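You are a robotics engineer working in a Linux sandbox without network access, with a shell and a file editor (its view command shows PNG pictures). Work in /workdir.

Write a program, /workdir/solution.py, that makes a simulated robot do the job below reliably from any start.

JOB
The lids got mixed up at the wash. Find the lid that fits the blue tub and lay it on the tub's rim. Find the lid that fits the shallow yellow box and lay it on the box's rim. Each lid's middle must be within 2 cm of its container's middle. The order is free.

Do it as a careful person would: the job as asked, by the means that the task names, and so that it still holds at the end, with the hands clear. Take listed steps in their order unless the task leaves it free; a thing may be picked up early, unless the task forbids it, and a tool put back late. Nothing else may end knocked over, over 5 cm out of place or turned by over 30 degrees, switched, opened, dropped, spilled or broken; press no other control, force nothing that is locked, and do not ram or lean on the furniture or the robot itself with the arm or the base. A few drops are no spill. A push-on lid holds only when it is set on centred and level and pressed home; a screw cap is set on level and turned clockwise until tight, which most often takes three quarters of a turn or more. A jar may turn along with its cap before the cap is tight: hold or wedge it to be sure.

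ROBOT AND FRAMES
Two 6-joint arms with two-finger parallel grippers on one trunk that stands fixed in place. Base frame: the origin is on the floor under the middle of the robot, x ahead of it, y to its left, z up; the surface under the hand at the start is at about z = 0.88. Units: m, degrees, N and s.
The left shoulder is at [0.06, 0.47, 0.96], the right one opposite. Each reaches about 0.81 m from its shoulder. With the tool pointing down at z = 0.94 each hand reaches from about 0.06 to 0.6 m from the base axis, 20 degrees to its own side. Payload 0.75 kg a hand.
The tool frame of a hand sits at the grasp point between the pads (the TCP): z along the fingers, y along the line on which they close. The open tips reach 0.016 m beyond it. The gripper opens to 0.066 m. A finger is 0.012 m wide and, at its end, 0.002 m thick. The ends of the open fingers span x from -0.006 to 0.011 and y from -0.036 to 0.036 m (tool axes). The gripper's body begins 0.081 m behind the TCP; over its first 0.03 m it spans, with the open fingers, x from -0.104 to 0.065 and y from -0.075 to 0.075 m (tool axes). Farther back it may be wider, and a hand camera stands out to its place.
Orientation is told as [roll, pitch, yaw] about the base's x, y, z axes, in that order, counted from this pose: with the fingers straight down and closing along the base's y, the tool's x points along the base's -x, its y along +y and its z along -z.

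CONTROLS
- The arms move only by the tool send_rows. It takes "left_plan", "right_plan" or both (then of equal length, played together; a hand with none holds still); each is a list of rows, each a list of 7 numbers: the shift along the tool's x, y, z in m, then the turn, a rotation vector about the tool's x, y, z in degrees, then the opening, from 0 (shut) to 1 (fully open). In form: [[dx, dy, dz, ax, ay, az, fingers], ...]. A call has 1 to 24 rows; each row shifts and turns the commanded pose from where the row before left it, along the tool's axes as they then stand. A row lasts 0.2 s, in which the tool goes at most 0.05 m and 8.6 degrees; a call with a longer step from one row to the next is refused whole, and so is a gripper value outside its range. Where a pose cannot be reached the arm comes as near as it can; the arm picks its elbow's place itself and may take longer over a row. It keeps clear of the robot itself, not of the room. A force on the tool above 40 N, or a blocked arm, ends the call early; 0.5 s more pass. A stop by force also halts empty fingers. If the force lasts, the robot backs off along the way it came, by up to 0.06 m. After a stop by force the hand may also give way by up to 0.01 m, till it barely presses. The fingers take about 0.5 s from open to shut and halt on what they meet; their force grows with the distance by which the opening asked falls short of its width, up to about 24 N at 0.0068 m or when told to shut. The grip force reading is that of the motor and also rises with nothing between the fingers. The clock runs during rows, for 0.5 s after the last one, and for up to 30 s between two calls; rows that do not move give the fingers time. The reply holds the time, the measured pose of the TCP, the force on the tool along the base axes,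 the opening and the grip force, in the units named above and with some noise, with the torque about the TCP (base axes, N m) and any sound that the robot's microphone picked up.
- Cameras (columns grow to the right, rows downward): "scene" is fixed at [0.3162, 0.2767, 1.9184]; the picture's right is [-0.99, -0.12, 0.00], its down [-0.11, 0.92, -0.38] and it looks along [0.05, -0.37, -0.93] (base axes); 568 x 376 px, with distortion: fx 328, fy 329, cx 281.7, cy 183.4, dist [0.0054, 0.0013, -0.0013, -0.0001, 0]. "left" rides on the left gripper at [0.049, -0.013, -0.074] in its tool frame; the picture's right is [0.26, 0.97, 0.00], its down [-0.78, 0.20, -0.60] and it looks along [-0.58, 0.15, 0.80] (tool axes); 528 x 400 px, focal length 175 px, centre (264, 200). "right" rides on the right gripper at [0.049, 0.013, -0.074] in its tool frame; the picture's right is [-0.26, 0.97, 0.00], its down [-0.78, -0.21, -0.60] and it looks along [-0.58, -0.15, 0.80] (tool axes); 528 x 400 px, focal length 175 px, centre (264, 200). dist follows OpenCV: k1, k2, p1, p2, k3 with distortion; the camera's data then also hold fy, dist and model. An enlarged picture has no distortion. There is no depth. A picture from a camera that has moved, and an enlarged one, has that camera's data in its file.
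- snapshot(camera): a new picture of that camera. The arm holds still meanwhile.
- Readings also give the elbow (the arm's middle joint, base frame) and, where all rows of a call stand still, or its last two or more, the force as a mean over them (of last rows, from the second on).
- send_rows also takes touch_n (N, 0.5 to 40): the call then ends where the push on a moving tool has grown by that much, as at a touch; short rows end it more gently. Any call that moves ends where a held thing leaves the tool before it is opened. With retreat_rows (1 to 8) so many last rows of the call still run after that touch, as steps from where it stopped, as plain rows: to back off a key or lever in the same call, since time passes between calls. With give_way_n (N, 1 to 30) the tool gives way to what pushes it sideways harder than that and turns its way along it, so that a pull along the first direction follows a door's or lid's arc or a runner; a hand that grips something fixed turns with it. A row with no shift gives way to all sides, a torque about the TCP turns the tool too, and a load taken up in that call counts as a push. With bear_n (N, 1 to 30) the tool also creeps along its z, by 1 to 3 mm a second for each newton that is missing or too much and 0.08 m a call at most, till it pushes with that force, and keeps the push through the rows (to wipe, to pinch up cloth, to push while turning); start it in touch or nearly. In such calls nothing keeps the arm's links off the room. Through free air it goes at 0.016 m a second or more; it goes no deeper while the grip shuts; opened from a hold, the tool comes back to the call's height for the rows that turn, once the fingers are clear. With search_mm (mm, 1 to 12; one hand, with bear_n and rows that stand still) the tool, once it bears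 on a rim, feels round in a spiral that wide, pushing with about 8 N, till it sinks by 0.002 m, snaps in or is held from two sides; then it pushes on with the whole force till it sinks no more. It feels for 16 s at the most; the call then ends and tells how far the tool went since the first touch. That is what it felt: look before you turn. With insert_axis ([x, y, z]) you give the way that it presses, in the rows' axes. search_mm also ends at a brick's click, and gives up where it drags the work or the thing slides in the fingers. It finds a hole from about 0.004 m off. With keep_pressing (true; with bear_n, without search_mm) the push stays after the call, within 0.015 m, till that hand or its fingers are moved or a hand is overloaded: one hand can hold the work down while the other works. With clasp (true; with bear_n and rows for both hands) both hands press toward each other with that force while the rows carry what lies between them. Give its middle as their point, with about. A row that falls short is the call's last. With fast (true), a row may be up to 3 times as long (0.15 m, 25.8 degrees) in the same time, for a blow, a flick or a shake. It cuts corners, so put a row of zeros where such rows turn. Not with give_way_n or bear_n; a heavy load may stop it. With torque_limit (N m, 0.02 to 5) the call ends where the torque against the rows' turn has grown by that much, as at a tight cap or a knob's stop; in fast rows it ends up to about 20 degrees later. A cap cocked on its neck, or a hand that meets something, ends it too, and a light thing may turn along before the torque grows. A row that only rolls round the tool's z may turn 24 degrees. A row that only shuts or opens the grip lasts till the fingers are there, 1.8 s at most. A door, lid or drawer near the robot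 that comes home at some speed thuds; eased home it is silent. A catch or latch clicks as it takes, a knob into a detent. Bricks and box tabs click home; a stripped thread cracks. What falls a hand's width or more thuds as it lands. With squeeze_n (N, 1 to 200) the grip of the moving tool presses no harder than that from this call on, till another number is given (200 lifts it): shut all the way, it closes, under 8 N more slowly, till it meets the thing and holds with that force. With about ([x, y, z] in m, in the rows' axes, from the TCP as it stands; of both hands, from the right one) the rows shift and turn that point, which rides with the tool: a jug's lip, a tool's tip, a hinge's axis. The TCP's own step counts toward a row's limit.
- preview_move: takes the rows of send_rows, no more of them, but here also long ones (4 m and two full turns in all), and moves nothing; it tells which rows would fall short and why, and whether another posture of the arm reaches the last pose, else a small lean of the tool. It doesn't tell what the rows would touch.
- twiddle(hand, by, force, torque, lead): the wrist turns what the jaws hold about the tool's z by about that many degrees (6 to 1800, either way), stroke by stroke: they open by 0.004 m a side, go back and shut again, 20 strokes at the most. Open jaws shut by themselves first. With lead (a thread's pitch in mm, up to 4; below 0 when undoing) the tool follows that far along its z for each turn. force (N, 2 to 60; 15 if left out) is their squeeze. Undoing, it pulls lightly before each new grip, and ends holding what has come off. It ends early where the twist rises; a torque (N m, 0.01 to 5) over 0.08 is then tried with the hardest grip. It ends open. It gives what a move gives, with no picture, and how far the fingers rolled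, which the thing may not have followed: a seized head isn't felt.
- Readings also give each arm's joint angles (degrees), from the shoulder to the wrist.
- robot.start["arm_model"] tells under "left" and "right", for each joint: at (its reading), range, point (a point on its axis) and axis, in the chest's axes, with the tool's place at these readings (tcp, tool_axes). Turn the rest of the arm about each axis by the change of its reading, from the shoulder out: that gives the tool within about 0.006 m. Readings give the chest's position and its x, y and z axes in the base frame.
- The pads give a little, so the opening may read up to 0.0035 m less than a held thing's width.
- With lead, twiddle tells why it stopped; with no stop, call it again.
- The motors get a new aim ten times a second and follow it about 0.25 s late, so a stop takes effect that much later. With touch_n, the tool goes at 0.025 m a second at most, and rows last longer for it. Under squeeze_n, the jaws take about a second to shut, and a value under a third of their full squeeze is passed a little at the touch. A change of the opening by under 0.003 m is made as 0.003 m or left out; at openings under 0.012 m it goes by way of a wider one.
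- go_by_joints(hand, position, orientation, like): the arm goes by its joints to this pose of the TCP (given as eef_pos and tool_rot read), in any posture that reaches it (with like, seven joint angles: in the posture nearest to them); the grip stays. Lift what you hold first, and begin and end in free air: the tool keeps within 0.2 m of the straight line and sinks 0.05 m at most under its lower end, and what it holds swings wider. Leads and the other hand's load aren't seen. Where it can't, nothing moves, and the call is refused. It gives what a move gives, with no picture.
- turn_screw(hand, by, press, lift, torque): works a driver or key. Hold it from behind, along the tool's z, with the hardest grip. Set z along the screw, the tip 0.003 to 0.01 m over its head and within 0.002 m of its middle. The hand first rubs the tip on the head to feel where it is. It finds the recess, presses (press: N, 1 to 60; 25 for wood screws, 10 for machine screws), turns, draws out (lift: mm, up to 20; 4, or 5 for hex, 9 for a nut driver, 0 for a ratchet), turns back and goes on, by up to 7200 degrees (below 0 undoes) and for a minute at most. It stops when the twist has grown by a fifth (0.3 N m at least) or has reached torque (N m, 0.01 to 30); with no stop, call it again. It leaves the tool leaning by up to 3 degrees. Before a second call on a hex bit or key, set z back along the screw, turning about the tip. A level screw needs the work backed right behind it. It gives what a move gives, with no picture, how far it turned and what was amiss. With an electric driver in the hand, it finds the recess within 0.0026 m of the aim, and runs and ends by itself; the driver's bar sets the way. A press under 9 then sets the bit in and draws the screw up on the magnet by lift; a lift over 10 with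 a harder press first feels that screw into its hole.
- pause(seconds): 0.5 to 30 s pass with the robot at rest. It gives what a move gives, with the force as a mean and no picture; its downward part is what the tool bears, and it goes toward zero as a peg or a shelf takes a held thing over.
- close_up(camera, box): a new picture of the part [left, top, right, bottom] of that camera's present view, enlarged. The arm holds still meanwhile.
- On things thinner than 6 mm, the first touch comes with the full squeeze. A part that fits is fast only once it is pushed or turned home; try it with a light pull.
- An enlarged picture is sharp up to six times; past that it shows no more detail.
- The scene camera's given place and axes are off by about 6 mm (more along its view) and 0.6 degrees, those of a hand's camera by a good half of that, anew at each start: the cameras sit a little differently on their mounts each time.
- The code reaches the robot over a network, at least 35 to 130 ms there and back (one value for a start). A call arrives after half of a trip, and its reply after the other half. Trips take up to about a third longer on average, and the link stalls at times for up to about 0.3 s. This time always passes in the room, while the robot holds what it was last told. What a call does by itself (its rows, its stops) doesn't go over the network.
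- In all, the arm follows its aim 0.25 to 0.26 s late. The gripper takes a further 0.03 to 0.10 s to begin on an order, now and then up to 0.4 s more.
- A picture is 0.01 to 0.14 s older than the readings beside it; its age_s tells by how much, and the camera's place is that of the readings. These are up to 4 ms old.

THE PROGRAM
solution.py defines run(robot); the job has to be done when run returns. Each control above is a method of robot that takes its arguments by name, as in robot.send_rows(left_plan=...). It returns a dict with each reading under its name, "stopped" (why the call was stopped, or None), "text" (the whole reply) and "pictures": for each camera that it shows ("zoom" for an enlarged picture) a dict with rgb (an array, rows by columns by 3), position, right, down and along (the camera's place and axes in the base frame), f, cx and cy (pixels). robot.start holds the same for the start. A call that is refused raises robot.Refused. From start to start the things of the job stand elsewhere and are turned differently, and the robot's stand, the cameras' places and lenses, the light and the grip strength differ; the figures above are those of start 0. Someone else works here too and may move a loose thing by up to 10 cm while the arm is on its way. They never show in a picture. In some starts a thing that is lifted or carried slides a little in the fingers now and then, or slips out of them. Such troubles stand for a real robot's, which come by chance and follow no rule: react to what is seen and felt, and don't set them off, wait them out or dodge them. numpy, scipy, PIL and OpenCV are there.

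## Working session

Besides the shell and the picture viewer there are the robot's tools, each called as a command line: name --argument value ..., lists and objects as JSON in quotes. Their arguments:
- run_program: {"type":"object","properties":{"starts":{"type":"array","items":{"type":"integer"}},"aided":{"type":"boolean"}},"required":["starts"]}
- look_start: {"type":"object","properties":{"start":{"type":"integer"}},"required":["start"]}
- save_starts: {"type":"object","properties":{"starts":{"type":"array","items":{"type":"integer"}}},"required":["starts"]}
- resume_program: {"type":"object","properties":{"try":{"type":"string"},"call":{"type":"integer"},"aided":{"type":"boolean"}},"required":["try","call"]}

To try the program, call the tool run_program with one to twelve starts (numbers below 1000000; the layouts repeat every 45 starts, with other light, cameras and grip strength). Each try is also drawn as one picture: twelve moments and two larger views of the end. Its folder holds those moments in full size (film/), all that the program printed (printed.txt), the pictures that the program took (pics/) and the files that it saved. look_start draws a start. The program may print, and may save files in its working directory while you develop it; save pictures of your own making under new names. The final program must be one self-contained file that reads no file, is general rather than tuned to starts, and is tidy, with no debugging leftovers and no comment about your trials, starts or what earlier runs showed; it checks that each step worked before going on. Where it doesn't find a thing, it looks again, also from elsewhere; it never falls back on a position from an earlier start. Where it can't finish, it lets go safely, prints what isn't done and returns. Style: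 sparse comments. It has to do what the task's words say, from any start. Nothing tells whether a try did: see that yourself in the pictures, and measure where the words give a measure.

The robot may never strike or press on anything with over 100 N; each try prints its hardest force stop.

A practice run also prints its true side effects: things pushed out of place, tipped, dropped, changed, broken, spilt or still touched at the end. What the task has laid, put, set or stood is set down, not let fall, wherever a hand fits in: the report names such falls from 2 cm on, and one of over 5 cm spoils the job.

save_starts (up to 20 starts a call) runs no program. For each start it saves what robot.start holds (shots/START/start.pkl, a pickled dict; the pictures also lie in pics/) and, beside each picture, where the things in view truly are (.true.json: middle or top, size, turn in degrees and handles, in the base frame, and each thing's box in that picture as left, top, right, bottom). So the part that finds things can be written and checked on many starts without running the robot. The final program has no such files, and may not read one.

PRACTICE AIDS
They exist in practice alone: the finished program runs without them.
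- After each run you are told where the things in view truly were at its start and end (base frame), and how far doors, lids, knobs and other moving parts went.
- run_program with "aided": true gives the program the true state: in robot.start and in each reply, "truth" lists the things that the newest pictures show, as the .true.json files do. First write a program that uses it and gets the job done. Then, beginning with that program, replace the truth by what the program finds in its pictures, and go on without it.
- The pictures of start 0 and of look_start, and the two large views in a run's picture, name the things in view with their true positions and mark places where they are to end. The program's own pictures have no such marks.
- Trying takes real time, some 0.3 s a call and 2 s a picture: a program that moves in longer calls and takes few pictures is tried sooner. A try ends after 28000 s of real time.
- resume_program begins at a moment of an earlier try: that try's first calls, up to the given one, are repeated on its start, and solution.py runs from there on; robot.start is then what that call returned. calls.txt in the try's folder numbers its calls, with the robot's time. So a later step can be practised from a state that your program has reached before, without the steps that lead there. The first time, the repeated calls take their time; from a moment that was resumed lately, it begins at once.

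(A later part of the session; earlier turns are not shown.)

run_program --starts '[527,528,529,535,500,498,510,522,541,556,563,581]'

```text
start 527: the program ran to its end; ended at 167 s after 142 calls; force stops 0; side effects: none; picture: runs/047_start527/film.png
truly, at the start (base frame, m): blue tub lid middle [0.52, 0.32, 1.009], turned -180.0 degrees; blue tub middle [0.595, 0.062, 0.908], turned 4.0 degrees; yellow food box lid middle [0.58, -0.35, 1.009], turned 90.0 degrees; yellow food box middle [0.66, -0.12, 1.006], turned 180.0 degrees; measuring cup middle [0.58, -0.35, 0.943], turned 90.0 degrees; mixing bowl middle [0.66, -0.12, 0.935], turned 90.0 degrees
truly, at the end (base frame, m): blue tub lid middle [0.599, 0.063, 0.936], turned -177.0 degrees; blue tub middle [0.596, 0.062, 0.908], turned 5.0 degrees; yellow food box lid middle [0.662, -0.122, 1.022], turned -1.0 degrees; yellow food box middle [0.661, -0.12, 1.006], turned 180.0 degrees; sugar pot lid middle [0.52, -0.504, 0.915], turned 90.0 degrees
truly, parts that move: calculator clear key slides from 0 (shut) to 2 (open) mm: -0 at the start, -0 to -0 on the way, -0 at the end; calculator zero key slides from 0 (shut) to 2 (open) mm: -0 at the start, -0 to -0 on the way, -0 at the end; calculator divide key slides from 0 (shut) to 2 (open) mm: -0 at the start, -0 to -0 on the way, -0 at the end; calculator equals key slides from 0 (shut) to 2 (open) mm: -0 at the start, -0 to -0 on the way, -0 at the end; calculator two key slides from 0 (shut) to 2 (open) mm: -0 at the start, -0 to -0 on the way, -0 at the end; calculator one key slides from 0 (shut) to 2 (open) mm: -0 at the start, -0 to -0 on the way, -0 at the end; calculator three key slides from 0 (shut) to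 2 (open) mm: -0 at the start, -0 to -0 on the way, -0 at the end; calculator plus key slides from 0 (shut) to 2 (open) mm: -0 at the start, -0 to -0 on the way, -0 at the end

start 528: the program ran to its end; ended at 166 s after 138 calls; force stops 0; side effects: none; picture: runs/047_start528/film.png
truly, at the start (base frame, m): blue tub lid middle [0.42, 0.22, 1.009], turned -180.0 degrees; blue tub middle [0.373, -0.029, 0.908], turned 97.0 degrees; yellow food box lid middle [0.48, -0.45, 1.009], turned 90.0 degrees; yellow food box middle [0.56, -0.22, 1.006], turned 180.0 degrees; mixing bowl middle [0.56, -0.22, 0.935], turned 90.0 degrees; sugar pot middle [0.42, 0.22, 0.942], turned 90.0 degrees; measuring cup middle [0.48, -0.45, 0.943], turned 90.0 degrees
truly, at the end (base frame, m): blue tub lid middle [0.377, -0.028, 0.936], turned -83.0 degrees; blue tub middle [0.374, -0.029, 0.908], turned 97.0 degrees; yellow food box lid middle [0.561, -0.22, 1.022], turned -180.0 degrees; yellow food box middle [0.56, -0.22, 1.006], turned -180.0 degrees; sugar pot lid middle [0.42, -0.612, 0.915], turned 90.0 degrees; measuring cup middle [0.48, -0.45, 0.943], turned 90.0 degrees
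truly, parts that move: calculator one key slides from 0 (shut) to 2 (open) mm: -0 at the start, -0 to -0 on the way, -0 at the end; calculator two key slides from 0 (shut) to 2 (open) mm: -0 at the start, -0 to -0 on the way, -0 at the end; top counter drawer slides from 0 (shut) to 460 (open) mm: 0 at the start, 0 to 0 on the way, 0 at the end; calculator zero key slides from 0 (shut) to 2 (open) mm: -0 at the start, -0 to -0 on the way, -0 at the end; calculator six key slides from 0 (shut) to 2 (open) mm: -0 at the start, -0 to -0 on the way, -0 at the end; order book cover turns from 0 (shut) to 170 (open) degrees: -0 at the start, -0 to -0 on the way, -0 at the end; calculator equals key slides from 0 (shut) to 2 (open) mm: -0 at the start, -0 to -0 on the way, -0 at the end; calculator plus key slides from 0 (shut) to 2 (open) mm: -0 at the start, -0 to -0 on the way, -0 at the end

start 529: the program ran to its end; ended at 146 s after 142 calls; force stops 0; side effects: none; picture: runs/047_start529/film.png
truly, at the start (base frame, m): blue tub lid middle [0.42, 0.22, 1.009], turned -180.0 degrees; blue tub middle [0.479, 0.074, 0.908], turned -59.0 degrees; yellow food box lid middle [0.48, -0.45, 1.009], turned 90.0 degrees; yellow food box middle [0.56, -0.22, 1.006], turned 180.0 degrees; sugar pot middle [0.42, 0.22, 0.942], turned 90.0 degrees; mixing bowl middle [0.56, -0.22, 0.935], turned 90.0 degrees; measuring cup middle [0.48, -0.45, 0.943], turned 90.0 degrees; calculator equals key middle [0.62, 0.087, 0.899], slid to -0.0 (shut 0.0, open 0.002); calculator divide key middle [0.625, 0.11, 0.899], slid to -0.0 (shut 0.0, open 0.002); mug middle [0.617, 0.216, 0.936], turned -85.0 degrees; calculator zero key middle [0.63, 0.134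, 0.899], slid to -0.0 (shut 0.0, open 0.002); calculator plus key middle [0.643, 0.082, 0.899], slid to -0.0 (shut 0.0, open 0.002); calculator clear key middle [0.635, 0.157, 0.899], slid to -0.0 (shut 0.0, open 0.002); calculator three key middle [0.648, 0.106, 0.899], slid to -0.0 (shut 0.0, open 0.002); calculator two key middle [0.653, 0.129, 0.899], slid to -0.0 (shut 0.0, open 0.002)
truly, at the end (base frame, m): blue tub lid middle [0.461, 0.105, 0.939], turned 120.0 degrees; blue tub middle [0.479, 0.074, 0.908], turned -59.0 degrees; yellow food box lid middle [0.564, -0.22, 1.022], turned -180.0 degrees; yellow food box middle [0.561, -0.22, 1.006], turned 180.0 degrees; sugar pot lid middle [0.42, -0.698, 0.915], turned 90.0 degrees; measuring cup middle [0.48, -0.45, 0.943], turned 90.0 degrees
truly, parts that move: calculator equals key slides from 0 (shut) to 2 (open) mm: -0 at the start, -0 to -0 on the way, -0 at the end; calculator divide key slides from 0 (shut) to 2 (open) mm: -0 at the start, -0 to -0 on the way, -0 at the end; calculator zero key slides from 0 (shut) to 2 (open) mm: -0 at the start, -0 to -0 on the way, -0 at the end; calculator plus key slides from 0 (shut) to 2 (open) mm: -0 at the start, -0 to -0 on the way, -0 at the end; calculator clear key slides from 0 (shut) to 2 (open) mm: -0 at the start, -0 to -0 on the way, -0 at the end; calculator three key slides from 0 (shut) to 2 (open) mm: -0 at the start, -0 to -0 on the way, -0 at the end; calculator two key slides from 0 (shut) to 2 (open) mm: -0 at the start, -0 to -0 on the way, -0 at the end; calculator one key slides from 0 (shut) to 2 (open) mm: -0 at the start, -0 to -0 on the way, -0 at the end
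blue tub: no hand can push the lid of the blue tub further
blue tub: no hand can push the lid of the blue tub further
blue tub: no hand can push the lid of the blue tub further
blue tub: no hand can push the lid of the blue tub further
Not done: the lid does not lie centred on the blue tub.

start 535: the program ran to its end; ended at 165 s after 148 calls; force stops 0; side effects: none; picture: runs/047_start535/film.png
truly, at the start (base frame, m): blue tub lid middle [0.52, 0.32, 1.009], turned -180.0 degrees; blue tub middle [0.481, 0.122, 0.908], turned 22.0 degrees; yellow food box lid middle [0.58, -0.35, 1.009], turned 90.0 degrees; yellow food box middle [0.66, -0.12, 1.006], turned 180.0 degrees; measuring cup middle [0.58, -0.35, 0.943], turned 90.0 degrees; sugar pot middle [0.52, 0.32, 0.942], turned 90.0 degrees; mixing bowl middle [0.66, -0.12, 0.935], turned 90.0 degrees; sugar pot lid middle [0.52, -0.479, 0.915], turned 90.0 degrees
truly, at the end (base frame, m): blue tub lid middle [0.479, 0.123, 0.936], turned -156.0 degrees; blue tub middle [0.481, 0.122, 0.908], turned 22.0 degrees; yellow food box lid middle [0.659, -0.12, 1.022], turned 1.0 degrees; yellow food box middle [0.66, -0.12, 1.006], turned -180.0 degrees; sugar pot lid middle [0.52, -0.479, 0.915], turned 90.0 degrees
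truly, parts that move: calculator zero key slides from 0 (shut) to 2 (open) mm: -0 at the start, -0 to -0 on the way, -0 at the end; calculator divide key slides from 0 (shut) to 2 (open) mm: -0 at the start, -0 to -0 on the way, -0 at the end; calculator equals key slides from 0 (shut) to 2 (open) mm: -0 at the start, -0 to -0 on the way, -0 at the end; calculator one key slides from 0 (shut) to 2 (open) mm: -0 at the start, -0 to -0 on the way, -0 at the end; calculator two key slides from 0 (shut) to 2 (open) mm: -0 at the start, -0 to -0 on the way, -0 at the end; calculator three key slides from 0 (shut) to 2 (open) mm: -0 at the start, -0 to -0 on the way, -0 at the end; calculator plus key slides from 0 (shut) to 2 (open) mm: -0 at the start, -0 to -0 on the way, -0 at the end; calculator four key slides from 0 (shut) to 2 (open) mm: -0 at the start, -0 to -0 on the way, -0 at the end

start 500: the program ran to its end; ended at 150 s after 143 calls; force stops 0; side effects: none; picture: runs/047_start500/film.png
truly, at the start (base frame, m): blue tub lid middle [0.42, 0.17, 1.009], turned -180.0 degrees; blue tub middle [0.41, -0.062, 0.908], turned 90.0 degrees; yellow food box lid middle [0.48, -0.5, 1.009], turned 90.0 degrees; yellow food box middle [0.56, -0.27, 1.006], turned 180.0 degrees; measuring cup middle [0.48, -0.5, 0.943], turned 90.0 degrees; mixing bowl middle [0.56, -0.27, 0.935], turned 90.0 degrees; sugar pot middle [0.42, 0.17, 0.942], turned 90.0 degrees; sugar pot lid middle [0.36, -0.7, 0.915], turned 90.0 degrees; mug middle [0.617, 0.166, 0.936], turned -85.0 degrees; top counter drawer middle [0.543, 0.399, 0.744], slid to 0.0 (shut 0.0, open 0.46)
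truly, at the end (base frame, m): blue tub lid middle [0.409, -0.063, 0.936], turned -90.0 degrees; blue tub middle [0.41, -0.062, 0.908], turned 89.0 degrees; yellow food box lid middle [0.561, -0.27, 1.022], turned -179.0 degrees; yellow food box middle [0.56, -0.27, 1.006], turned 180.0 degrees; sugar pot lid middle [0.36, -0.7, 0.915], turned 90.0 degrees; measuring cup middle [0.48, -0.5, 0.943], turned 90.0 degrees
truly, parts that move: top counter drawer slides from 0 (shut) to 460 (open) mm: 0 at the start, 0 to 0 on the way, 0 at the end; calculator zero key slides from 0 (shut) to 2 (open) mm: -0 at the start, -0 to -0 on the way, -0 at the end; calculator divide key slides from 0 (shut) to 2 (open) mm: -0 at the start, -0 to -0 on the way, -0 at the end; calculator one key slides from 0 (shut) to 2 (open) mm: -0 at the start, -0 to -0 on the way, -0 at the end; calculator two key slides from 0 (shut) to 2 (open) mm: -0 at the start, -0 to -0 on the way, -0 at the end; calculator equals key slides from 0 (shut) to 2 (open) mm: -0 at the start, -0 to -0 on the way, -0 at the end; calculator three key slides from 0 (shut) to 2 (open) mm: -0 at the start, -0 to -0 on the way, -0 at the end; calculator four key slides from 0 (shut) to 2 (open) mm: -0 at the start, -0 to -0 on the way, -0 at the end

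start 498: the program ran to its end; ended at 152 s after 139 calls; force stops 0; side effects: none; picture: runs/047_start498/film.png
truly, at the start (base frame, m): blue tub lid middle [0.42, 0.22, 1.009], turned -180.0 degrees; blue tub middle [0.375, -0.017, 0.908], turned -74.0 degrees; yellow food box lid middle [0.48, -0.45, 1.009], turned 90.0 degrees; yellow food box middle [0.56, -0.22, 1.006], turned 180.0 degrees; sugar pot middle [0.42, 0.22, 0.942], turned 90.0 degrees; measuring cup middle [0.48, -0.45, 0.943], turned 90.0 degrees; mixing bowl middle [0.56, -0.22, 0.935], turned 90.0 degrees; calculator equals key middle [0.62, 0.087, 0.899], slid to -0.0 (shut 0.0, open 0.002); calculator divide key middle [0.625, 0.11, 0.899], slid to -0.0 (shut 0.0, open 0.002); mug middle [0.617, 0.216, 0.936], turned -85.0 degrees; calculator zero key middle [0.63, 0.134, 0.899], slid to -0.0 (shut 0.0, open 0.002); calculator plus key middle [0.643, 0.082, 0.899], slid to -0.0 (shut 0.0, open 0.002); calculator clear key middle [0.635, 0.157, 0.899], slid to -0.0 (shut 0.0, open 0.002); calculator three key middle [0.648, 0.106, 0.899], slid to -0.0 (shut 0.0, open 0.002)
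truly, at the end (base frame, m): blue tub lid middle [0.377, -0.017, 0.936], turned 107.0 degrees; blue tub middle [0.375, -0.017, 0.908], turned -74.0 degrees; yellow food box lid middle [0.561, -0.223, 1.022], turned 180.0 degrees; yellow food box middle [0.56, -0.22, 1.006], turned 180.0 degrees; sugar pot lid middle [0.42, -0.69, 0.915], turned 90.0 degrees; measuring cup middle [0.48, -0.45, 0.943], turned 90.0 degrees
truly, parts that move: calculator equals key slides from 0 (shut) to 2 (open) mm: -0 at the start, -0 to -0 on the way, -0 at the end; calculator divide key slides from 0 (shut) to 2 (open) mm: -0 at the start, -0 to -0 on the way, -0 at the end; calculator zero key slides from 0 (shut) to 2 (open) mm: -0 at the start, -0 to -0 on the way, -0 at the end; calculator plus key slides from 0 (shut) to 2 (open) mm: -0 at the start, -0 to -0 on the way, -0 at the end; calculator clear key slides from 0 (shut) to 2 (open) mm: -0 at the start, -0 to -0 on the way, -0 at the end; calculator three key slides from 0 (shut) to 2 (open) mm: -0 at the start, -0 to -0 on the way, -0 at the end; calculator two key slides from 0 (shut) to 2 (open) mm: -0 at the start, -0 to -0 on the way, -0 at the end; calculator one key slides from 0 (shut) to 2 (open) mm: -0 at the start, -0 to -0 on the way, -0 at the end

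start 510: the program ran to its end; ended at 159 s after 147 calls; force stops 0; side effects: none; picture: runs/047_start510/film.png
truly, at the start (base frame, m): blue tub lid middle [0.42, 0.27, 1.009], turned -180.0 degrees; blue tub middle [0.393, 0.026, 0.908], turned -161.0 degrees; yellow food box lid middle [0.48, -0.4, 1.009], turned 90.0 degrees; yellow food box middle [0.56, -0.17, 1.006], turned 180.0 degrees; sugar pot middle [0.42, 0.27, 0.942], turned 90.0 degrees; measuring cup middle [0.48, -0.4, 0.943], turned 90.0 degrees; mixing bowl middle [0.56, -0.17, 0.935], turned 90.0 degrees; calculator equals key middle [0.62, 0.137, 0.899], slid to -0.0 (shut 0.0, open 0.002); calculator divide key middle [0.625, 0.16, 0.899], slid to -0.0 (shut 0.0, open 0.002); calculator zero key middle [0.63, 0.184, 0.899], slid to -0.0 (shut 0.0, open 0.002); calculator plus key middle [0.643, 0.132, 0.899], slid to -0.0 (shut 0.0, open 0.002); mug middle [0.617, 0.266, 0.936], turned -85.0 degrees; calculator three key middle [0.648, 0.156, 0.899], slid to -0.0 (shut 0.0, open 0.002); calculator clear key middle [0.635, 0.207, 0.899], slid to -0.0 (shut 0.0, open 0.002)
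truly, at the end (base frame, m): blue tub lid middle [0.393, 0.026, 0.936], turned -161.0 degrees; blue tub middle [0.393, 0.026, 0.908], turned -161.0 degrees; yellow food box lid middle [0.56, -0.169, 1.022], turned 179.0 degrees; yellow food box middle [0.56, -0.17, 1.006], turned -180.0 degrees; sugar pot lid middle [0.385, -0.6, 0.915], turned 90.0 degrees; measuring cup middle [0.48, -0.4, 0.943], turned 90.0 degrees
truly, parts that move: calculator equals key slides from 0 (shut) to 2 (open) mm: -0 at the start, -0 to -0 on the way, -0 at the end; calculator divide key slides from 0 (shut) to 2 (open) mm: -0 at the start, -0 to -0 on the way, -0 at the end; calculator zero key slides from 0 (shut) to 2 (open) mm: -0 at the start, -0 to -0 on the way, -0 at the end; calculator plus key slides from 0 (shut) to 2 (open) mm: -0 at the start, -0 to -0 on the way, -0 at the end; calculator three key slides from 0 (shut) to 2 (open) mm: -0 at the start, -0 to -0 on the way, -0 at the end; calculator clear key slides from 0 (shut) to 2 (open) mm: -0 at the start, -0 to -0 on the way, -0 at the end; calculator one key slides from 0 (shut) to 2 (open) mm: -0 at the start, -0 to -0 on the way, -0 at the end; calculator two key slides from 0 (shut) to 2 (open) mm: -0 at the start, -0 to -0 on the way, -0 at the end

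start 522: the program ran to its end; ended at 158 s after 145 calls; force stops 0; side effects: none; picture: runs/047_start522/film.png
truly, at the start (base frame, m): blue tub lid middle [0.42, 0.17, 1.009], turned -180.0 degrees; blue tub middle [0.463, -0.011, 0.908], turned -168.0 degrees; yellow food box lid middle [0.48, -0.5, 1.009], turned 90.0 degrees; yellow food box middle [0.56, -0.27, 1.006], turned -180.0 degrees; measuring cup middle [0.48, -0.5, 0.943], turned 90.0 degrees; mixing bowl middle [0.56, -0.27, 0.935], turned 90.0 degrees; sugar pot middle [0.42, 0.17, 0.942], turned 90.0 degrees
truly, at the end (base frame, m): blue tub lid middle [0.463, -0.01, 0.936], turned -168.0 degrees; blue tub middle [0.463, -0.011, 0.908], turned -168.0 degrees; yellow food box lid middle [0.56, -0.27, 1.022], turned -180.0 degrees; yellow food box middle [0.56, -0.27, 1.006], turned -180.0 degrees; sugar pot lid middle [0.42, -0.662, 0.915], turned 90.0 degrees; measuring cup middle [0.48, -0.5, 0.943], turned 90.0 degrees
truly, parts that move: calculator clear key slides from 0 (shut) to 2 (open) mm: -0 at the start, -0 to -0 on the way, -0 at the end; calculator zero key slides from 0 (shut) to 2 (open) mm: -0 at the start, -0 to -0 on the way, -0 at the end; calculator divide key slides from 0 (shut) to 2 (open) mm: -0 at the start, -0 to -0 on the way, -0 at the end; calculator equals key slides from 0 (shut) to 2 (open) mm: -0 at the start, -0 to -0 on the way, -0 at the end; calculator one key slides from 0 (shut) to 2 (open) mm: -0 at the start, -0 to -0 on the way, -0 at the end; calculator two key slides from 0 (shut) to 2 (open) mm: -0 at the start, -0 to -0 on the way, -0 at the end; calculator three key slides from 0 (shut) to 2 (open) mm: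 -0 at the start, -0 to -0 on the way, -0 at the end; calculator plus key slides from 0 (shut) to 2 (open) mm: -0 at the start, -0 to -0 on the way, -0 at the end

start 541: the program ran to its end; ended at 167 s after 141 calls; force stops 0; side effects: none; picture: runs/047_start541/film.png
truly, at the start (base frame, m): blue tub lid middle [0.42, 0.22, 1.009], turned -180.0 degrees; blue tub middle [0.37, -0.01, 0.908], turned 87.0 degrees; yellow food box lid middle [0.48, -0.45, 1.009], turned 90.0 degrees; yellow food box middle [0.56, -0.22, 1.006], turned 180.0 degrees; sugar pot middle [0.42, 0.22, 0.942], turned 90.0 degrees; mixing bowl middle [0.56, -0.22, 0.935], turned 90.0 degrees; measuring cup middle [0.48, -0.45, 0.943], turned 90.0 degrees
truly, at the end (base frame, m): blue tub lid middle [0.373, -0.008, 0.936], turned -94.0 degrees; blue tub middle [0.372, -0.01, 0.908], turned 87.0 degrees; yellow food box lid middle [0.559, -0.218, 1.022], turned -179.0 degrees; yellow food box middle [0.56, -0.22, 1.006], turned 180.0 degrees; sugar pot lid middle [0.398, -0.65, 0.915], turned 90.0 degrees; measuring cup middle [0.48, -0.45, 0.943], turned 90.0 degrees
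truly, parts that move: calculator clear key slides from 0 (shut) to 2 (open) mm: -0 at the start, -0 to -0 on the way, -0 at the end; calculator zero key slides from 0 (shut) to 2 (open) mm: -0 at the start, -0 to -0 on the way, -0 at the end; calculator one key slides from 0 (shut) to 2 (open) mm: -0 at the start, -0 to -0 on the way, -0 at the end; calculator divide key slides from 0 (shut) to 2 (open) mm: -0 at the start, -0 to -0 on the way, -0 at the end; calculator two key slides from 0 (shut) to 2 (open) mm: -0 at the start, -0 to -0 on the way, -0 at the end; calculator equals key slides from 0 (shut) to 2 (open) mm: -0 at the start, -0 to -0 on the way, -0 at the end; calculator three key slides from 0 (shut) to 2 (open) mm: -0 at the start, -0 to -0 on the way, -0 at the end; calculator four key slides from 0 (shut) to 2 (open) mm: -0 at the start, -0 to -0 on the way, -0 at the end

start 556: the program ran to its end; ended at 159 s after 142 calls; force stops 0; side effects: none; picture: runs/047_start556/film.png
truly, at the start (base frame, m): blue tub lid middle [0.42, 0.27, 1.009], turned -180.0 degrees; blue tub middle [0.365, 0.019, 0.908], turned -5.0 degrees; yellow food box lid middle [0.48, -0.4, 1.009], turned 90.0 degrees; yellow food box middle [0.56, -0.17, 1.006], turned -180.0 degrees; sugar pot middle [0.42, 0.27, 0.942], turned 90.0 degrees; mixing bowl middle [0.56, -0.17, 0.935], turned 90.0 degrees; measuring cup middle [0.48, -0.4, 0.943], turned 90.0 degrees; mug middle [0.617, 0.267, 0.936], turned -85.0 degrees; top counter drawer middle [0.542, 0.499, 0.744], slid to 0.0 (shut 0.0, open 0.46); calculator clear key middle [0.635, 0.208, 0.899], slid to -0.0 (shut 0.0, open 0.002); calculator zero key middle [0.63, 0.184,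 0.899], slid to -0.0 (shut 0.0, open 0.002); calculator one key middle [0.658, 0.203, 0.899], slid to -0.0 (shut 0.0, open 0.002)
truly, at the end (base frame, m): blue tub lid middle [0.372, 0.02, 0.936], turned 175.0 degrees; blue tub middle [0.368, 0.019, 0.908], turned -5.0 degrees; yellow food box lid middle [0.56, -0.169, 1.022], turned -179.0 degrees; yellow food box middle [0.56, -0.17, 1.006], turned -180.0 degrees; sugar pot lid middle [0.39, -0.6, 0.915], turned 90.0 degrees; measuring cup middle [0.48, -0.4, 0.943], turned 90.0 degrees
truly, parts that move: top counter drawer slides from 0 (shut) to 460 (open) mm: 0 at the start, 0 to 0 on the way, 0 at the end; calculator clear key slides from 0 (shut) to 2 (open) mm: -0 at the start, -0 to -0 on the way, -0 at the end; calculator zero key slides from 0 (shut) to 2 (open) mm: -0 at the start, -0 to -0 on the way, -0 at the end; calculator one key slides from 0 (shut) to 2 (open) mm: -0 at the start, -0 to -0 on the way, -0 at the end; calculator divide key slides from 0 (shut) to 2 (open) mm: -0 at the start, -0 to -0 on the way, -0 at the end; calculator equals key slides from 0 (shut) to 2 (open) mm: -0 at the start, -0 to -0 on the way, -0 at the end; calculator two key slides from 0 (shut) to 2 (open) mm: -0 at the start, -0 to -0 on the way, -0 at the end; calculator three key slides from 0 (shut) to 2 (open) mm: -0 at the start, -0 to -0 on the way, -0 at the end

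start 563: the program ran to its end; ended at 149 s after 141 calls; force stops 0; side effects: none; picture: runs/047_start563/film.png
truly, at the start (base frame, m): blue tub lid middle [0.42, 0.22, 1.009], turned -180.0 degrees; blue tub middle [0.376, 0.056, 0.908], turned -26.0 degrees; yellow food box lid middle [0.48, -0.45, 1.009], turned 90.0 degrees; yellow food box middle [0.56, -0.22, 1.006], turned 180.0 degrees; sugar pot middle [0.42, 0.22, 0.942], turned 90.0 degrees; mixing bowl middle [0.56, -0.22, 0.935], turned 90.0 degrees; measuring cup middle [0.48, -0.45, 0.943], turned 90.0 degrees; calculator equals key middle [0.62, 0.087, 0.899], slid to -0.0 (shut 0.0, open 0.002); calculator divide key middle [0.625, 0.11, 0.899], slid to -0.0 (shut 0.0, open 0.002); mug middle [0.617, 0.216, 0.936], turned -85.0 degrees; calculator zero key middle [0.63, 0.134, 0.899], slid to -0.0 (shut 0.0, open 0.002); calculator plus key middle [0.643, 0.082, 0.899], slid to -0.0 (shut 0.0, open 0.002); calculator clear key middle [0.635, 0.157, 0.899], slid to -0.0 (shut 0.0, open 0.002); calculator three key middle [0.648, 0.106, 0.899], slid to -0.0 (shut 0.0, open 0.002); calculator two key middle [0.653, 0.129, 0.899], slid to -0.0 (shut 0.0, open 0.002)
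truly, at the end (base frame, m): blue tub lid middle [0.377, 0.055, 0.936], turned 153.0 degrees; blue tub middle [0.377, 0.055, 0.908], turned -26.0 degrees; yellow food box lid middle [0.561, -0.219, 1.022], turned 180.0 degrees; yellow food box middle [0.56, -0.22, 1.006], turned 180.0 degrees; sugar pot lid middle [0.42, -0.598, 0.915], turned 90.0 degrees; measuring cup middle [0.48, -0.45, 0.943], turned 90.0 degrees
truly, parts that move: calculator equals key slides from 0 (shut) to 2 (open) mm: -0 at the start, -0 to -0 on the way, -0 at the end; calculator divide key slides from 0 (shut) to 2 (open) mm: -0 at the start, -0 to -0 on the way, -0 at the end; calculator zero key slides from 0 (shut) to 2 (open) mm: -0 at the start, -0 to -0 on the way, -0 at the end; calculator plus key slides from 0 (shut) to 2 (open) mm: -0 at the start, -0 to -0 on the way, -0 at the end; calculator clear key slides from 0 (shut) to 2 (open) mm: -0 at the start, -0 to -0 on the way, -0 at the end; calculator three key slides from 0 (shut) to 2 (open) mm: -0 at the start, -0 to -0 on the way, -0 at the end; calculator two key slides from 0 (shut) to 2 (open) mm: -0 at the start, -0 to -0 on the way, -0 at the end; calculator one key slides from 0 (shut) to 2 (open) mm: -0 at the start, -0 to -0 on the way, -0 at the end

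start 581: the program ran to its end; ended at 163 s after 155 calls; force stops 0; side effects: none; picture: runs/047_start581/film.png
truly, at the start (base frame, m): blue tub lid middle [0.42, 0.27, 1.009], turned -180.0 degrees; blue tub middle [0.485, 0.066, 0.908], turned -143.0 degrees; yellow food box lid middle [0.48, -0.4, 1.009], turned 90.0 degrees; yellow food box middle [0.56, -0.17, 1.006], turned 180.0 degrees; measuring cup middle [0.48, -0.4, 0.943], turned 90.0 degrees; mixing bowl middle [0.56, -0.17, 0.935], turned 90.0 degrees; sugar pot middle [0.42, 0.27, 0.942], turned 90.0 degrees
truly, at the end (base frame, m): blue tub lid middle [0.486, 0.069, 0.936], turned -141.0 degrees; blue tub middle [0.485, 0.066, 0.908], turned -143.0 degrees; yellow food box lid middle [0.56, -0.173, 1.022], turned 180.0 degrees; yellow food box middle [0.56, -0.17, 1.006], turned 180.0 degrees; sugar pot lid middle [0.456, -0.6, 0.915], turned 90.0 degrees; measuring cup middle [0.48, -0.4, 0.943], turned 90.0 degrees
truly, parts that move: calculator clear key slides from 0 (shut) to 2 (open) mm: -0 at the start, -0 to -0 on the way, -0 at the end; calculator zero key slides from 0 (shut) to 2 (open) mm: -0 at the start, -0 to -0 on the way, -0 at the end; calculator divide key slides from 0 (shut) to 2 (open) mm: -0 at the start, -0 to -0 on the way, -0 at the end; calculator equals key slides from 0 (shut) to 2 (open) mm: -0 at the start, -0 to -0 on the way, -0 at the end; calculator one key slides from 0 (shut) to 2 (open) mm: -0 at the start, -0 to -0 on the way, -0 at the end; calculator two key slides from 0 (shut) to 2 (open) mm: -0 at the start, -0 to -0 on the way, -0 at the end; calculator three key slides from 0 (shut) to 2 (open) mm: -0 at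 the start, -0 to -0 on the way, -0 at the end; calculator plus key slides from 0 (shut) to 2 (open) mm: -0 at the start, -0 to -0 on the way, -0 at the end
```

View /workdir/runs/047_start529/film.png

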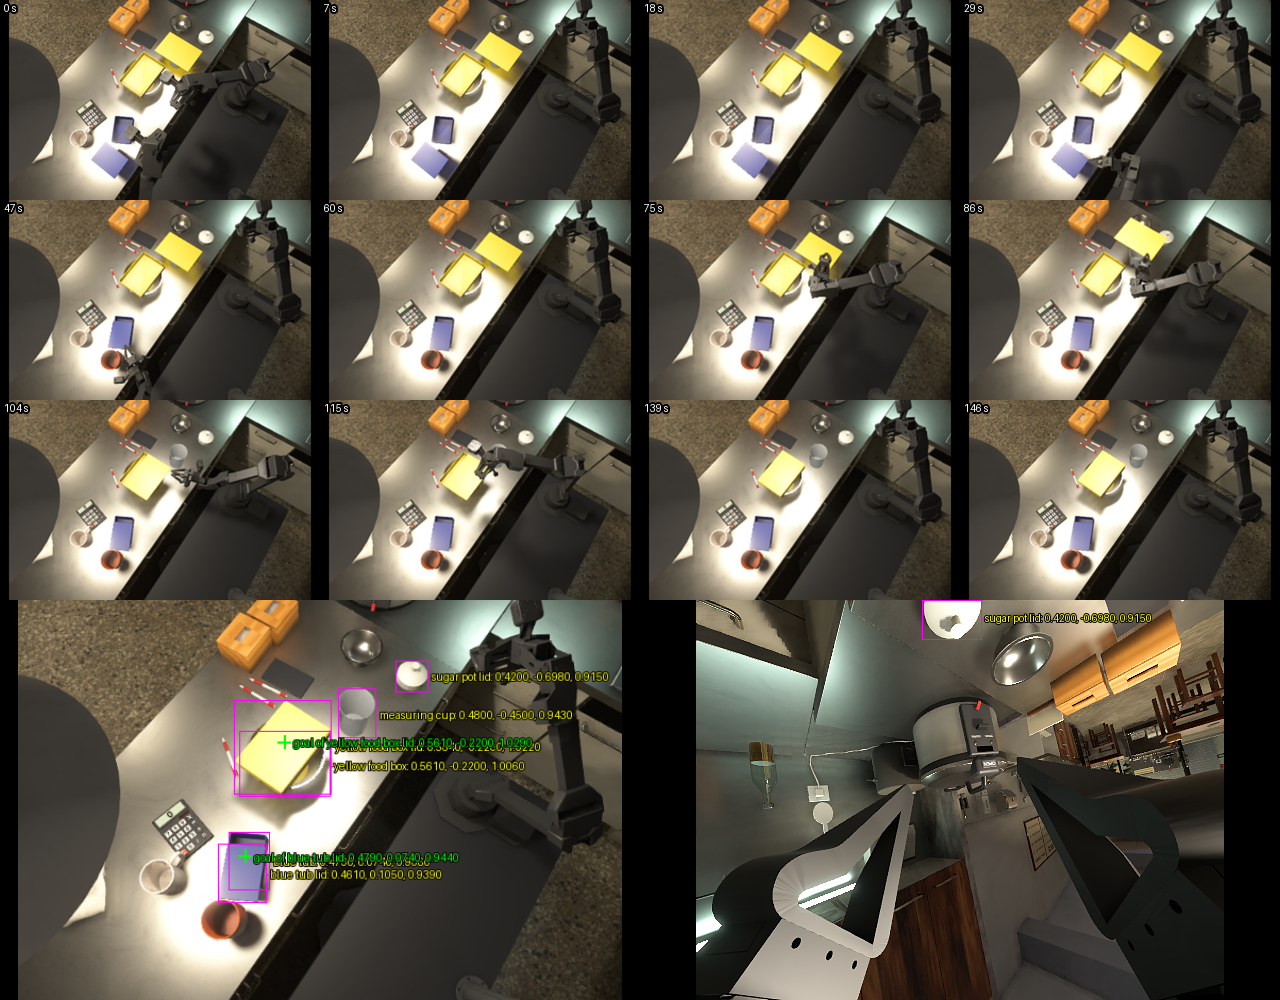

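```bash
cd /workdir; cmp solution.py tmp/final_pre.py && echo same; cp solution.py tmp/final_047.py; ls runs/047_start529 runs/047_start529/pics | head -100; cat runs/047_start529/calls.txt | cut -c1-200 | head -150
```

```text
same
runs/047_start529:
calls.txt
film
film.png
pics
printed.txt
solution.py

runs/047_start529/pics:
000_left.json
000_left.png
000_right.json
000_right.png
000_scene.json
000_scene.png
006_scene.json
006_scene.png
007_zoom.json
007_zoom.png
008_zoom.json
008_zoom.png
009_zoom.json
009_zoom.png
010_zoom.json
010_zoom.png
012_zoom.json
012_zoom.png
013_scene.json
013_scene.png
014_zoom.json
014_zoom.png
015_zoom.json
015_zoom.png
016_zoom.json
016_zoom.png
017_zoom.json
017_zoom.png
019_zoom.json
019_zoom.png
020_left.json
020_left.png
022_left.json
022_left.png
030_left.json
030_left.png
042_left.json
042_left.png
046_zoom.json
046_zoom.png
047_zoom.json
047_zoom.png
050_zoom.json
050_zoom.png
051_left.json
051_left.png
054_zoom.json
054_zoom.png
056_zoom.json
056_zoom.png
058_zoom.json
058_zoom.png
059_zoom.json
059_zoom.png
068_zoom.json
068_zoom.png
069_zoom.json
069_zoom.png
070_scene.json
070_scene.png
071_zoom.json
071_zoom.png
072_zoom.json
072_zoom.png
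073_zoom.json
073_zoom.png
074_zoom.json
074_zoom.png
076_zoom.json
076_zoom.png
077_right.json
077_right.png
079_right.json
079_right.png
083_right.json
083_right.png
094_right.json
094_right.png
098_zoom.json
098_zoom.png
099_zoom.json
099_zoom.png
102_zoom.json
102_zoom.png
103_right.json
103_right.png
105_zoom.json
105_zoom.png
108_zoom.json
108_zoom.png
110_zoom.json
1 2.6 s go_by_joints
2 3.4 s send_rows
3 5.8 s go_by_joints
4 6.6 s send_rows
5 6.7 s snapshot
6 8.2 s close_up
7 8.2 s close_up
8 8.3 s close_up
9 11.8 s close_up
10 12.0 s close_up
11 12.2 s snapshot
12 14.0 s close_up
13 14.1 s close_up
14 14.2 s close_up
15 18.2 s close_up
16 18.5 s close_up
17 19.3 s snapshot
18 22.5 s go_by_joints
19 22.5 s snapshot
20 23.7 s send_rows
21 24.8 s send_rows
22 25.6 s send_rows
23 26.4 s send_rows
24 27.1 s send_rows
25 27.9 s send_rows
26 28.0 s snapshot
27 29.2 s send_rows
28 29.9 s send_rows
29 30.7 s send_rows
30 32.3 s send_rows
31 33.0 s send_rows
32 34.6 s send_rows
33 35.6 s send_rows
34 36.8 s send_rows
35 37.9 s send_rows
36 38.0 s snapshot
37 40.6 s send_rows
38 41.6 s send_rows
39 41.6 s close_up
40 41.9 s close_up
41 43.2 s send_rows
42 45.0 s send_rows
43 45.1 s close_up
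44 45.3 s snapshot
45 46.8 s send_rows
46 46.8 s close_up
47 47.9 s send_rows
48 48.0 s close_up
49 49.1 s send_rows
50 49.1 s close_up
51 49.3 s close_up
52 52.4 s send_rows
53 54.0 s send_rows
54 55.8 s send_rows
55 57.0 s send_rows
56 60.0 s go_by_joints
57 60.8 s send_rows
58 60.9 s close_up
59 61.8 s close_up
60 62.2 s snapshot
61 64.1 s close_up
62 64.1 s close_up
63 64.2 s close_up
64 68.6 s close_up
65 68.8 s close_up
66 70.2 s snapshot
67 73.4 s go_by_joints
68 73.4 s snapshot
69 74.8 s send_rows
70 76.0 s send_rows
71 76.0 s snapshot
72 77.1 s send_rows
73 77.9 s send_rows
74 78.7 s send_rows
75 80.3 s send_rows
76 82.2 s send_rows
77 83.2 s send_rows
78 84.4 s send_rows
79 85.5 s send_rows
80 85.6 s snapshot
81 90.0 s send_rows
82 91.6 s send_rows
83 91.7 s close_up
84 91.9 s close_up
85 93.6 s send_rows
86 94.8 s send_rows
87 94.8 s close_up
88 95.0 s snapshot
89 96.4 s send_rows
90 96.5 s close_up
91 97.6 s send_rows
92 97.7 s close_up
93 98.8 s send_rows
94 98.8 s close_up
95 99.0 s close_up
96 102.1 s send_rows
97 103.7 s send_rows
98 105.1 s send_rows
99 106.1 s send_rows
100 109.5 s go_by_joints
101 111.4 s send_rows
102 111.4 s close_up
103 112.7 s close_up
104 113.2 s snapshot
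105 115.4 s go_by_joints
106 115.4 s snapshot
107 116.6 s send_rows
108 117.6 s send_rows
109 119.6 s send_rows
110 120.3 s send_rows
111 121.1 s send_rows
112 123.7 s send_rows
113 123.7 s close_up
114 125.0 s send_rows
115 126.6 s send_rows
116 127.4 s send_rows
117 129.6 s go_by_joints
118 131.6 s send_rows
119 131.7 s close_up
120 132.5 s close_up
121 132.7 s close_up
122 133.7 s close_up
123 134.1 s close_up
124 134.9 s close_up
125 135.2 s close_up
126 136.2 s close_up
127 136.6 s close_up
128 137.5 s close_up
129 137.9 s close_up
130 138.7 s close_up
131 139.0 s close_up
132 139.9 s close_up
133 140.3 s close_up
134 141.2 s close_up
135 141.6 s close_up
136 142.5 s close_up
137 142.8 s close_up
138 143.7 s close_up
139 144.1 s close_up
140 145.1 s close_up
141 145.5 s close_up
142 146.3 s close_up
```

```bash
cd /workdir/dev; cat t32.py; ls; cat z_log.py | head -80; ls ../shots | wc -l
```

```text
exec(open('/workdir/dev/plantest.py').read().split("if __name__")[0])
from multiprocessing import Pool
np.set_printoptions(precision=2,suppress=True,linewidth=200)
def load2(i):
    T={}
    for c in ['scene','left','right']:
        for t in json.load(open(f'/workdir/shots/{i}/pics/000_{c}.true.json'))['things']: T[t['name']]=t
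    return T
def work(i):
    try: r,th0=load(i)
    except KeyError as e: return f'{i} missing {e}'
    rng=np.random.default_rng(i); out=[]
    arms=[Arm(r,s,dict(r.start)) for s in('left','right')]
    for k in (0,2):
        res=[]
        for n in range(N):
            sh=rng.normal(0,[.011,.011,.007])
            th=[replace(t,pose=slewed(t.pose+sh*[1,1,t.pose.p[2]>.96]+rng.normal(0,.002,3),rng.normal(0,.8))) for t in th0]
            for t in th: t.stand=t.pose+-UP*t.depth if t.raised else None
            if k: th[1].pose=resting(th[0].pose,th[0])
            H=max(t.pose.p[2] for t in th)+CARRY_RISE
            c,l=th[k],th[k+1]; o=[t for t in th if t is not c and t is not l]
            g=plan_grasp(arms,l,c,o,H)
            if g is None: res.append('G!'); continue
            l.pose=resting(lay_pose(c,l,g.grip,g.side,g.end),c)
            off=c.pose.inverse().apply(l.pose.p)[:2]; side=int(np.argmax([*off,*-off])); outw=c.pose.R@rot_z(90*side)[:,0]
            edge=l.pose.at_height(c.pose.p[2]+.002).p+outw*l.half(side)
            p=plan_push(arms,edge+outw*PUSH_GAP,edge-outw*((l.pose.p-c.pose.p)@outw),th)
            res.append('%.0f/'%g.cost+('P!' if p is None else '%.0f@%d'%(p.cost,round(-np.degrees(np.arcsin(p.start.R[2,2]))))))
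        out.append(' '.join(res))
    return '%2d b%s %s | y%s %s'%(i,th0[0].pose.p[:2],out[0],th0[2].pose.p[:2],out[1])
N=int(sys.argv[1])
if __name__=='__main__':
    r,_=load(0); a=Arm(r,'left',dict(r.start)); print(a.forward(a.PARKED).p,a.upper,a.fore,a.hand,a.crook)
    for s in Pool(2).imap(work,[int(x) for x in sys.argv[2:]] or range(44)): print(s,flush=True)
a_base.py
aided.py
b_arm.py
build.sh
c_plan.py
cover.py
d_see.py
data.py
e1.py
e2.py
e3.py
e_job.py
lg.sh
lib0.py
lm.py
mont.py
plantest.py
pm.py
pt2.py
pt3.py
pt4.py
show.py
sum.sh
t1.py
t10.py
t11.py
t12.py
t13.py
t14.py
t15.py
t16.py
t17.py
t18.py
t19.py
t2.py
t20.py
t21.py
t22.py
t23.py
t24.py
t25.py
t26.py
t27.py
t28.py
t29.py
t3.py
t30.py
t31.py
t32.py
t33.py
t34.py
t35.py
t36.py
t37.py
t38.py
t39.py
t4.py
t40.py
t41.py
t42.py
t43.py
t44.py
t45.py
t5.py
t6.py
t7.py
t8.py
t9.py
v.py
vt.py
y_data.py
y_dbg.py
y_fault.py
z_log.py


# ---- development logging (not part of the final program) ----
import pickle, builtins, traceback, sys
_f = open('log.txt', 'w')
def plog(*a): builtins.print(*a, file=_f, flush=True)
np.set_printoptions(precision=1, suppress=True, linewidth=160)
LOG = []; TRUTH = {}; STATE = {}
TN = {'blue tub': 'blue tub', 'lid of the blue tub': 'blue tub lid', 'yellow box': 'yellow food box', 'lid of the yellow box': 'yellow food box lid'}
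def _stack(n=2):
    return '/'.join(f.name for f in traceback.extract_stack()[:-n] if f.name in dir(Job) and not f.name.startswith('_'))
def _tp(n):
    x = TRUTH.get(TN[n])
    return x and Pose(np.array([*x['centre'][:2], x['centre'][2] + x['size'][2] / 2]), rot_z(x['yaw'] + (90 if 'yellow' in n else 0)))
def _rel(col):
    c, l = [_tp(n) for n in TN if col in n]
    if not c or not l: return ''
    d = c.inverse() @ l; x = TRUTH[[v for v in TN.values() if col in v][1]]
    return 'rel %s y%.0f t%s c %s' % ((d.p * 1000).round(), (d.yaw + 90) % 180 - 90, x.get('tilt'), (c.p * 1000).round())
class Spy:
    def __init__(s, robot): s._r = robot; s.start = robot.start; s.Refused = robot.Refused; s._see(robot.start)
    def _see(s, rep):
        for x in rep.get('truth') or []:
            o = TRUTH.get(x['name'])
            if o is not None and 'pen' not in x['name'] and 'tub lid' not in x['name'] and 'box lid' not in x['name'] and np.linalg.norm(np.subtract(o['centre'], x['centre'])) > 0.006: plog('CHANGED', x['name'], o['centre'], x['centre'], STATE.get('t'))
            TRUTH[x['name']] = x
        STATE.update({k: v for k, v in rep.items() if k == 't' or k.startswith(('left_', 'right_'))})
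    def __getattr__(s, n):
        def call(**k):
            try: rep = getattr(s._r, n)(**k)
            except s._r.Refused as e:
                plog('REFUSED', n, _stack(), str(e)[:300]); raise
            s._see(rep)
            if rep.get('stopped') or any('out of reach' in key for key in rep): plog('NOTE', _stack(), rep.get('stopped'), [(a, str(b)[:80]) for a, b in rep.items() if 'reach' in a], STATE.get('t'))
            for key, v in rep.items():
                if 'sound' in key or 'hear' in key: plog('SOUND', _stack(), v)
            if n in ('snapshot', 'close_up'):
                pic = dict(list(rep['pictures'].values())[0]); pic['rgb'] = cv2.imencode('.png', pic['rgb'])[1]
                LOG.append(dict(tag=_stack(), pic=pic, truth=dict(TRUTH), rd=dict(STATE), fits=[]))
            return rep
        return call
_fit = fit
def fit(view, thing, guess, leeway, cover=None, whole=0):
    r = _fit(view, thing, guess, leeway, cover, whole); T = _tp(thing.name)
    next((x for x in LOG[::-1][:4] if x['pic']['f'] == view.focal[0] and np.allclose(np.abs(view.pose.R[:, 2] @ x['pic']['along']), 1, atol=2e-4) and x['pic']['cx'] == view.centre[0]), LOG[-1])['fits'].append(dict(name=thing.name, guess=(guess.p, guess.R), pose=(r.pose.p, r.pose.R), score=r.score, support=r.support, leeway=(leeway.pivot, leeway.shifts, leeway.degrees), cam=view.pose.p, cast=view.cast, believed=thing.pose and (thing.pose.p, thing.pose.R)))
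    if 'search' not in _stack(1): plog('  #%d %s %s s%.2f u%.2f%s  moved %s %.1f' % (len(LOG) - 1, _stack(1).replace('attempt/','').replace('bring/','').replace('hover/','').replace('/survey/hand_fit','/sv'), thing.name[:3] + thing.colour[0], r.score, r.support, '' if r.good else ' BAD', (r.pose.p - guess.p) * 1000, guess.gap(r.pose)[1]),
         '' if T is None else 'err %s' % ((r.pose.p - T.p) * 1000).round(), _rel(thing.colour) if 'check_hold' in _stack(1) or 'miss' in _stack(1) or 'push' in _stack(1) else '')
    return r
_se = Job.search
def search(self, c, l, cv):
    n = len(LOG); _se(self, c, l, cv); plog('  search', c.colour, cv, 'pics', len(LOG) - n, 'hand', sum('hand_view' in x['tag'] for x in LOG[n:]), *[((t.pose.p - _tp(t.name).p) * 1000).round() for t in (c, l) if _tp(t.name)])
Job.search = search
_rc = recognise
def recognise(look, view, thing, spot):
    r = _rc(look, view, thing, spot)
    if r: plog('    find', look, thing.name[:3] + thing.colour[0], '%.2f' % r.weight, (r.pose.p * 1000).round(), round(r.pose.yaw))
    return r
_sg = seen_grip
def seen_grip(view, lid, pose, grip):
    g = _sg(view, lid, pose, grip); plog('     grip', 'NONE' if g is grip else ((g.p - grip.p) @ grip.R * 1000)[[2, 0]]); return g
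_hv = Job.hover
def hover(self, grasp, lid, pose, rise):
    o = _hv(self, grasp, lid, pose, rise)
    if rise < 0.01: plog('     off', (o.p @ rot_z(90 * grasp.side)) * 1000, 'y%.1f t%.1f' % (o.yaw, o.tilt))
    return o
Job.hover = hover
_jaws = Arm.set_jaws
def set_jaws(self, opening, rows=1):
    _jaws(self, opening, rows)
    if opening == 0: plog('  shut', _stack(), self.side, 'w', self.width, 'E', self.error.p * 1000, '%.1f' % np.degrees(np.linalg.norm(turn_vector(self.error.R))), 't', STATE['t'])
Arm.set_jaws = set_jaws
_run = run
def print(*a): plog('PRINT', *a); builtins.print(*a)
def run(robot):
    try: _run(Spy(robot))
    except BaseException:
        plog(traceback.format_exc()); raise
    finally:
        plog('END', STATE.get('t'), _rel('blue'), '|', _rel('yellow'))
        pickle.dump(LOG, open('log.pkl', 'wb'))
164
```

```bash
cd /workdir/runs/047_start529; python - <<'E'
from PIL import Image
import glob
fs=['pics/059_zoom.png','pics/068_zoom.png','pics/069_zoom.png','pics/051_left.png','pics/058_zoom.png','pics/050_zoom.png']
ims=[Image.open(f).convert('RGB').resize((426,300)) for f in fs]
o=Image.new('RGB',(1278,600))
for i,m in enumerate(ims): o.paste(m,(426*(i%3),300*(i//3)))
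o.save('/workdir/tmp/a.png')
E
```

```text
(no output)
```

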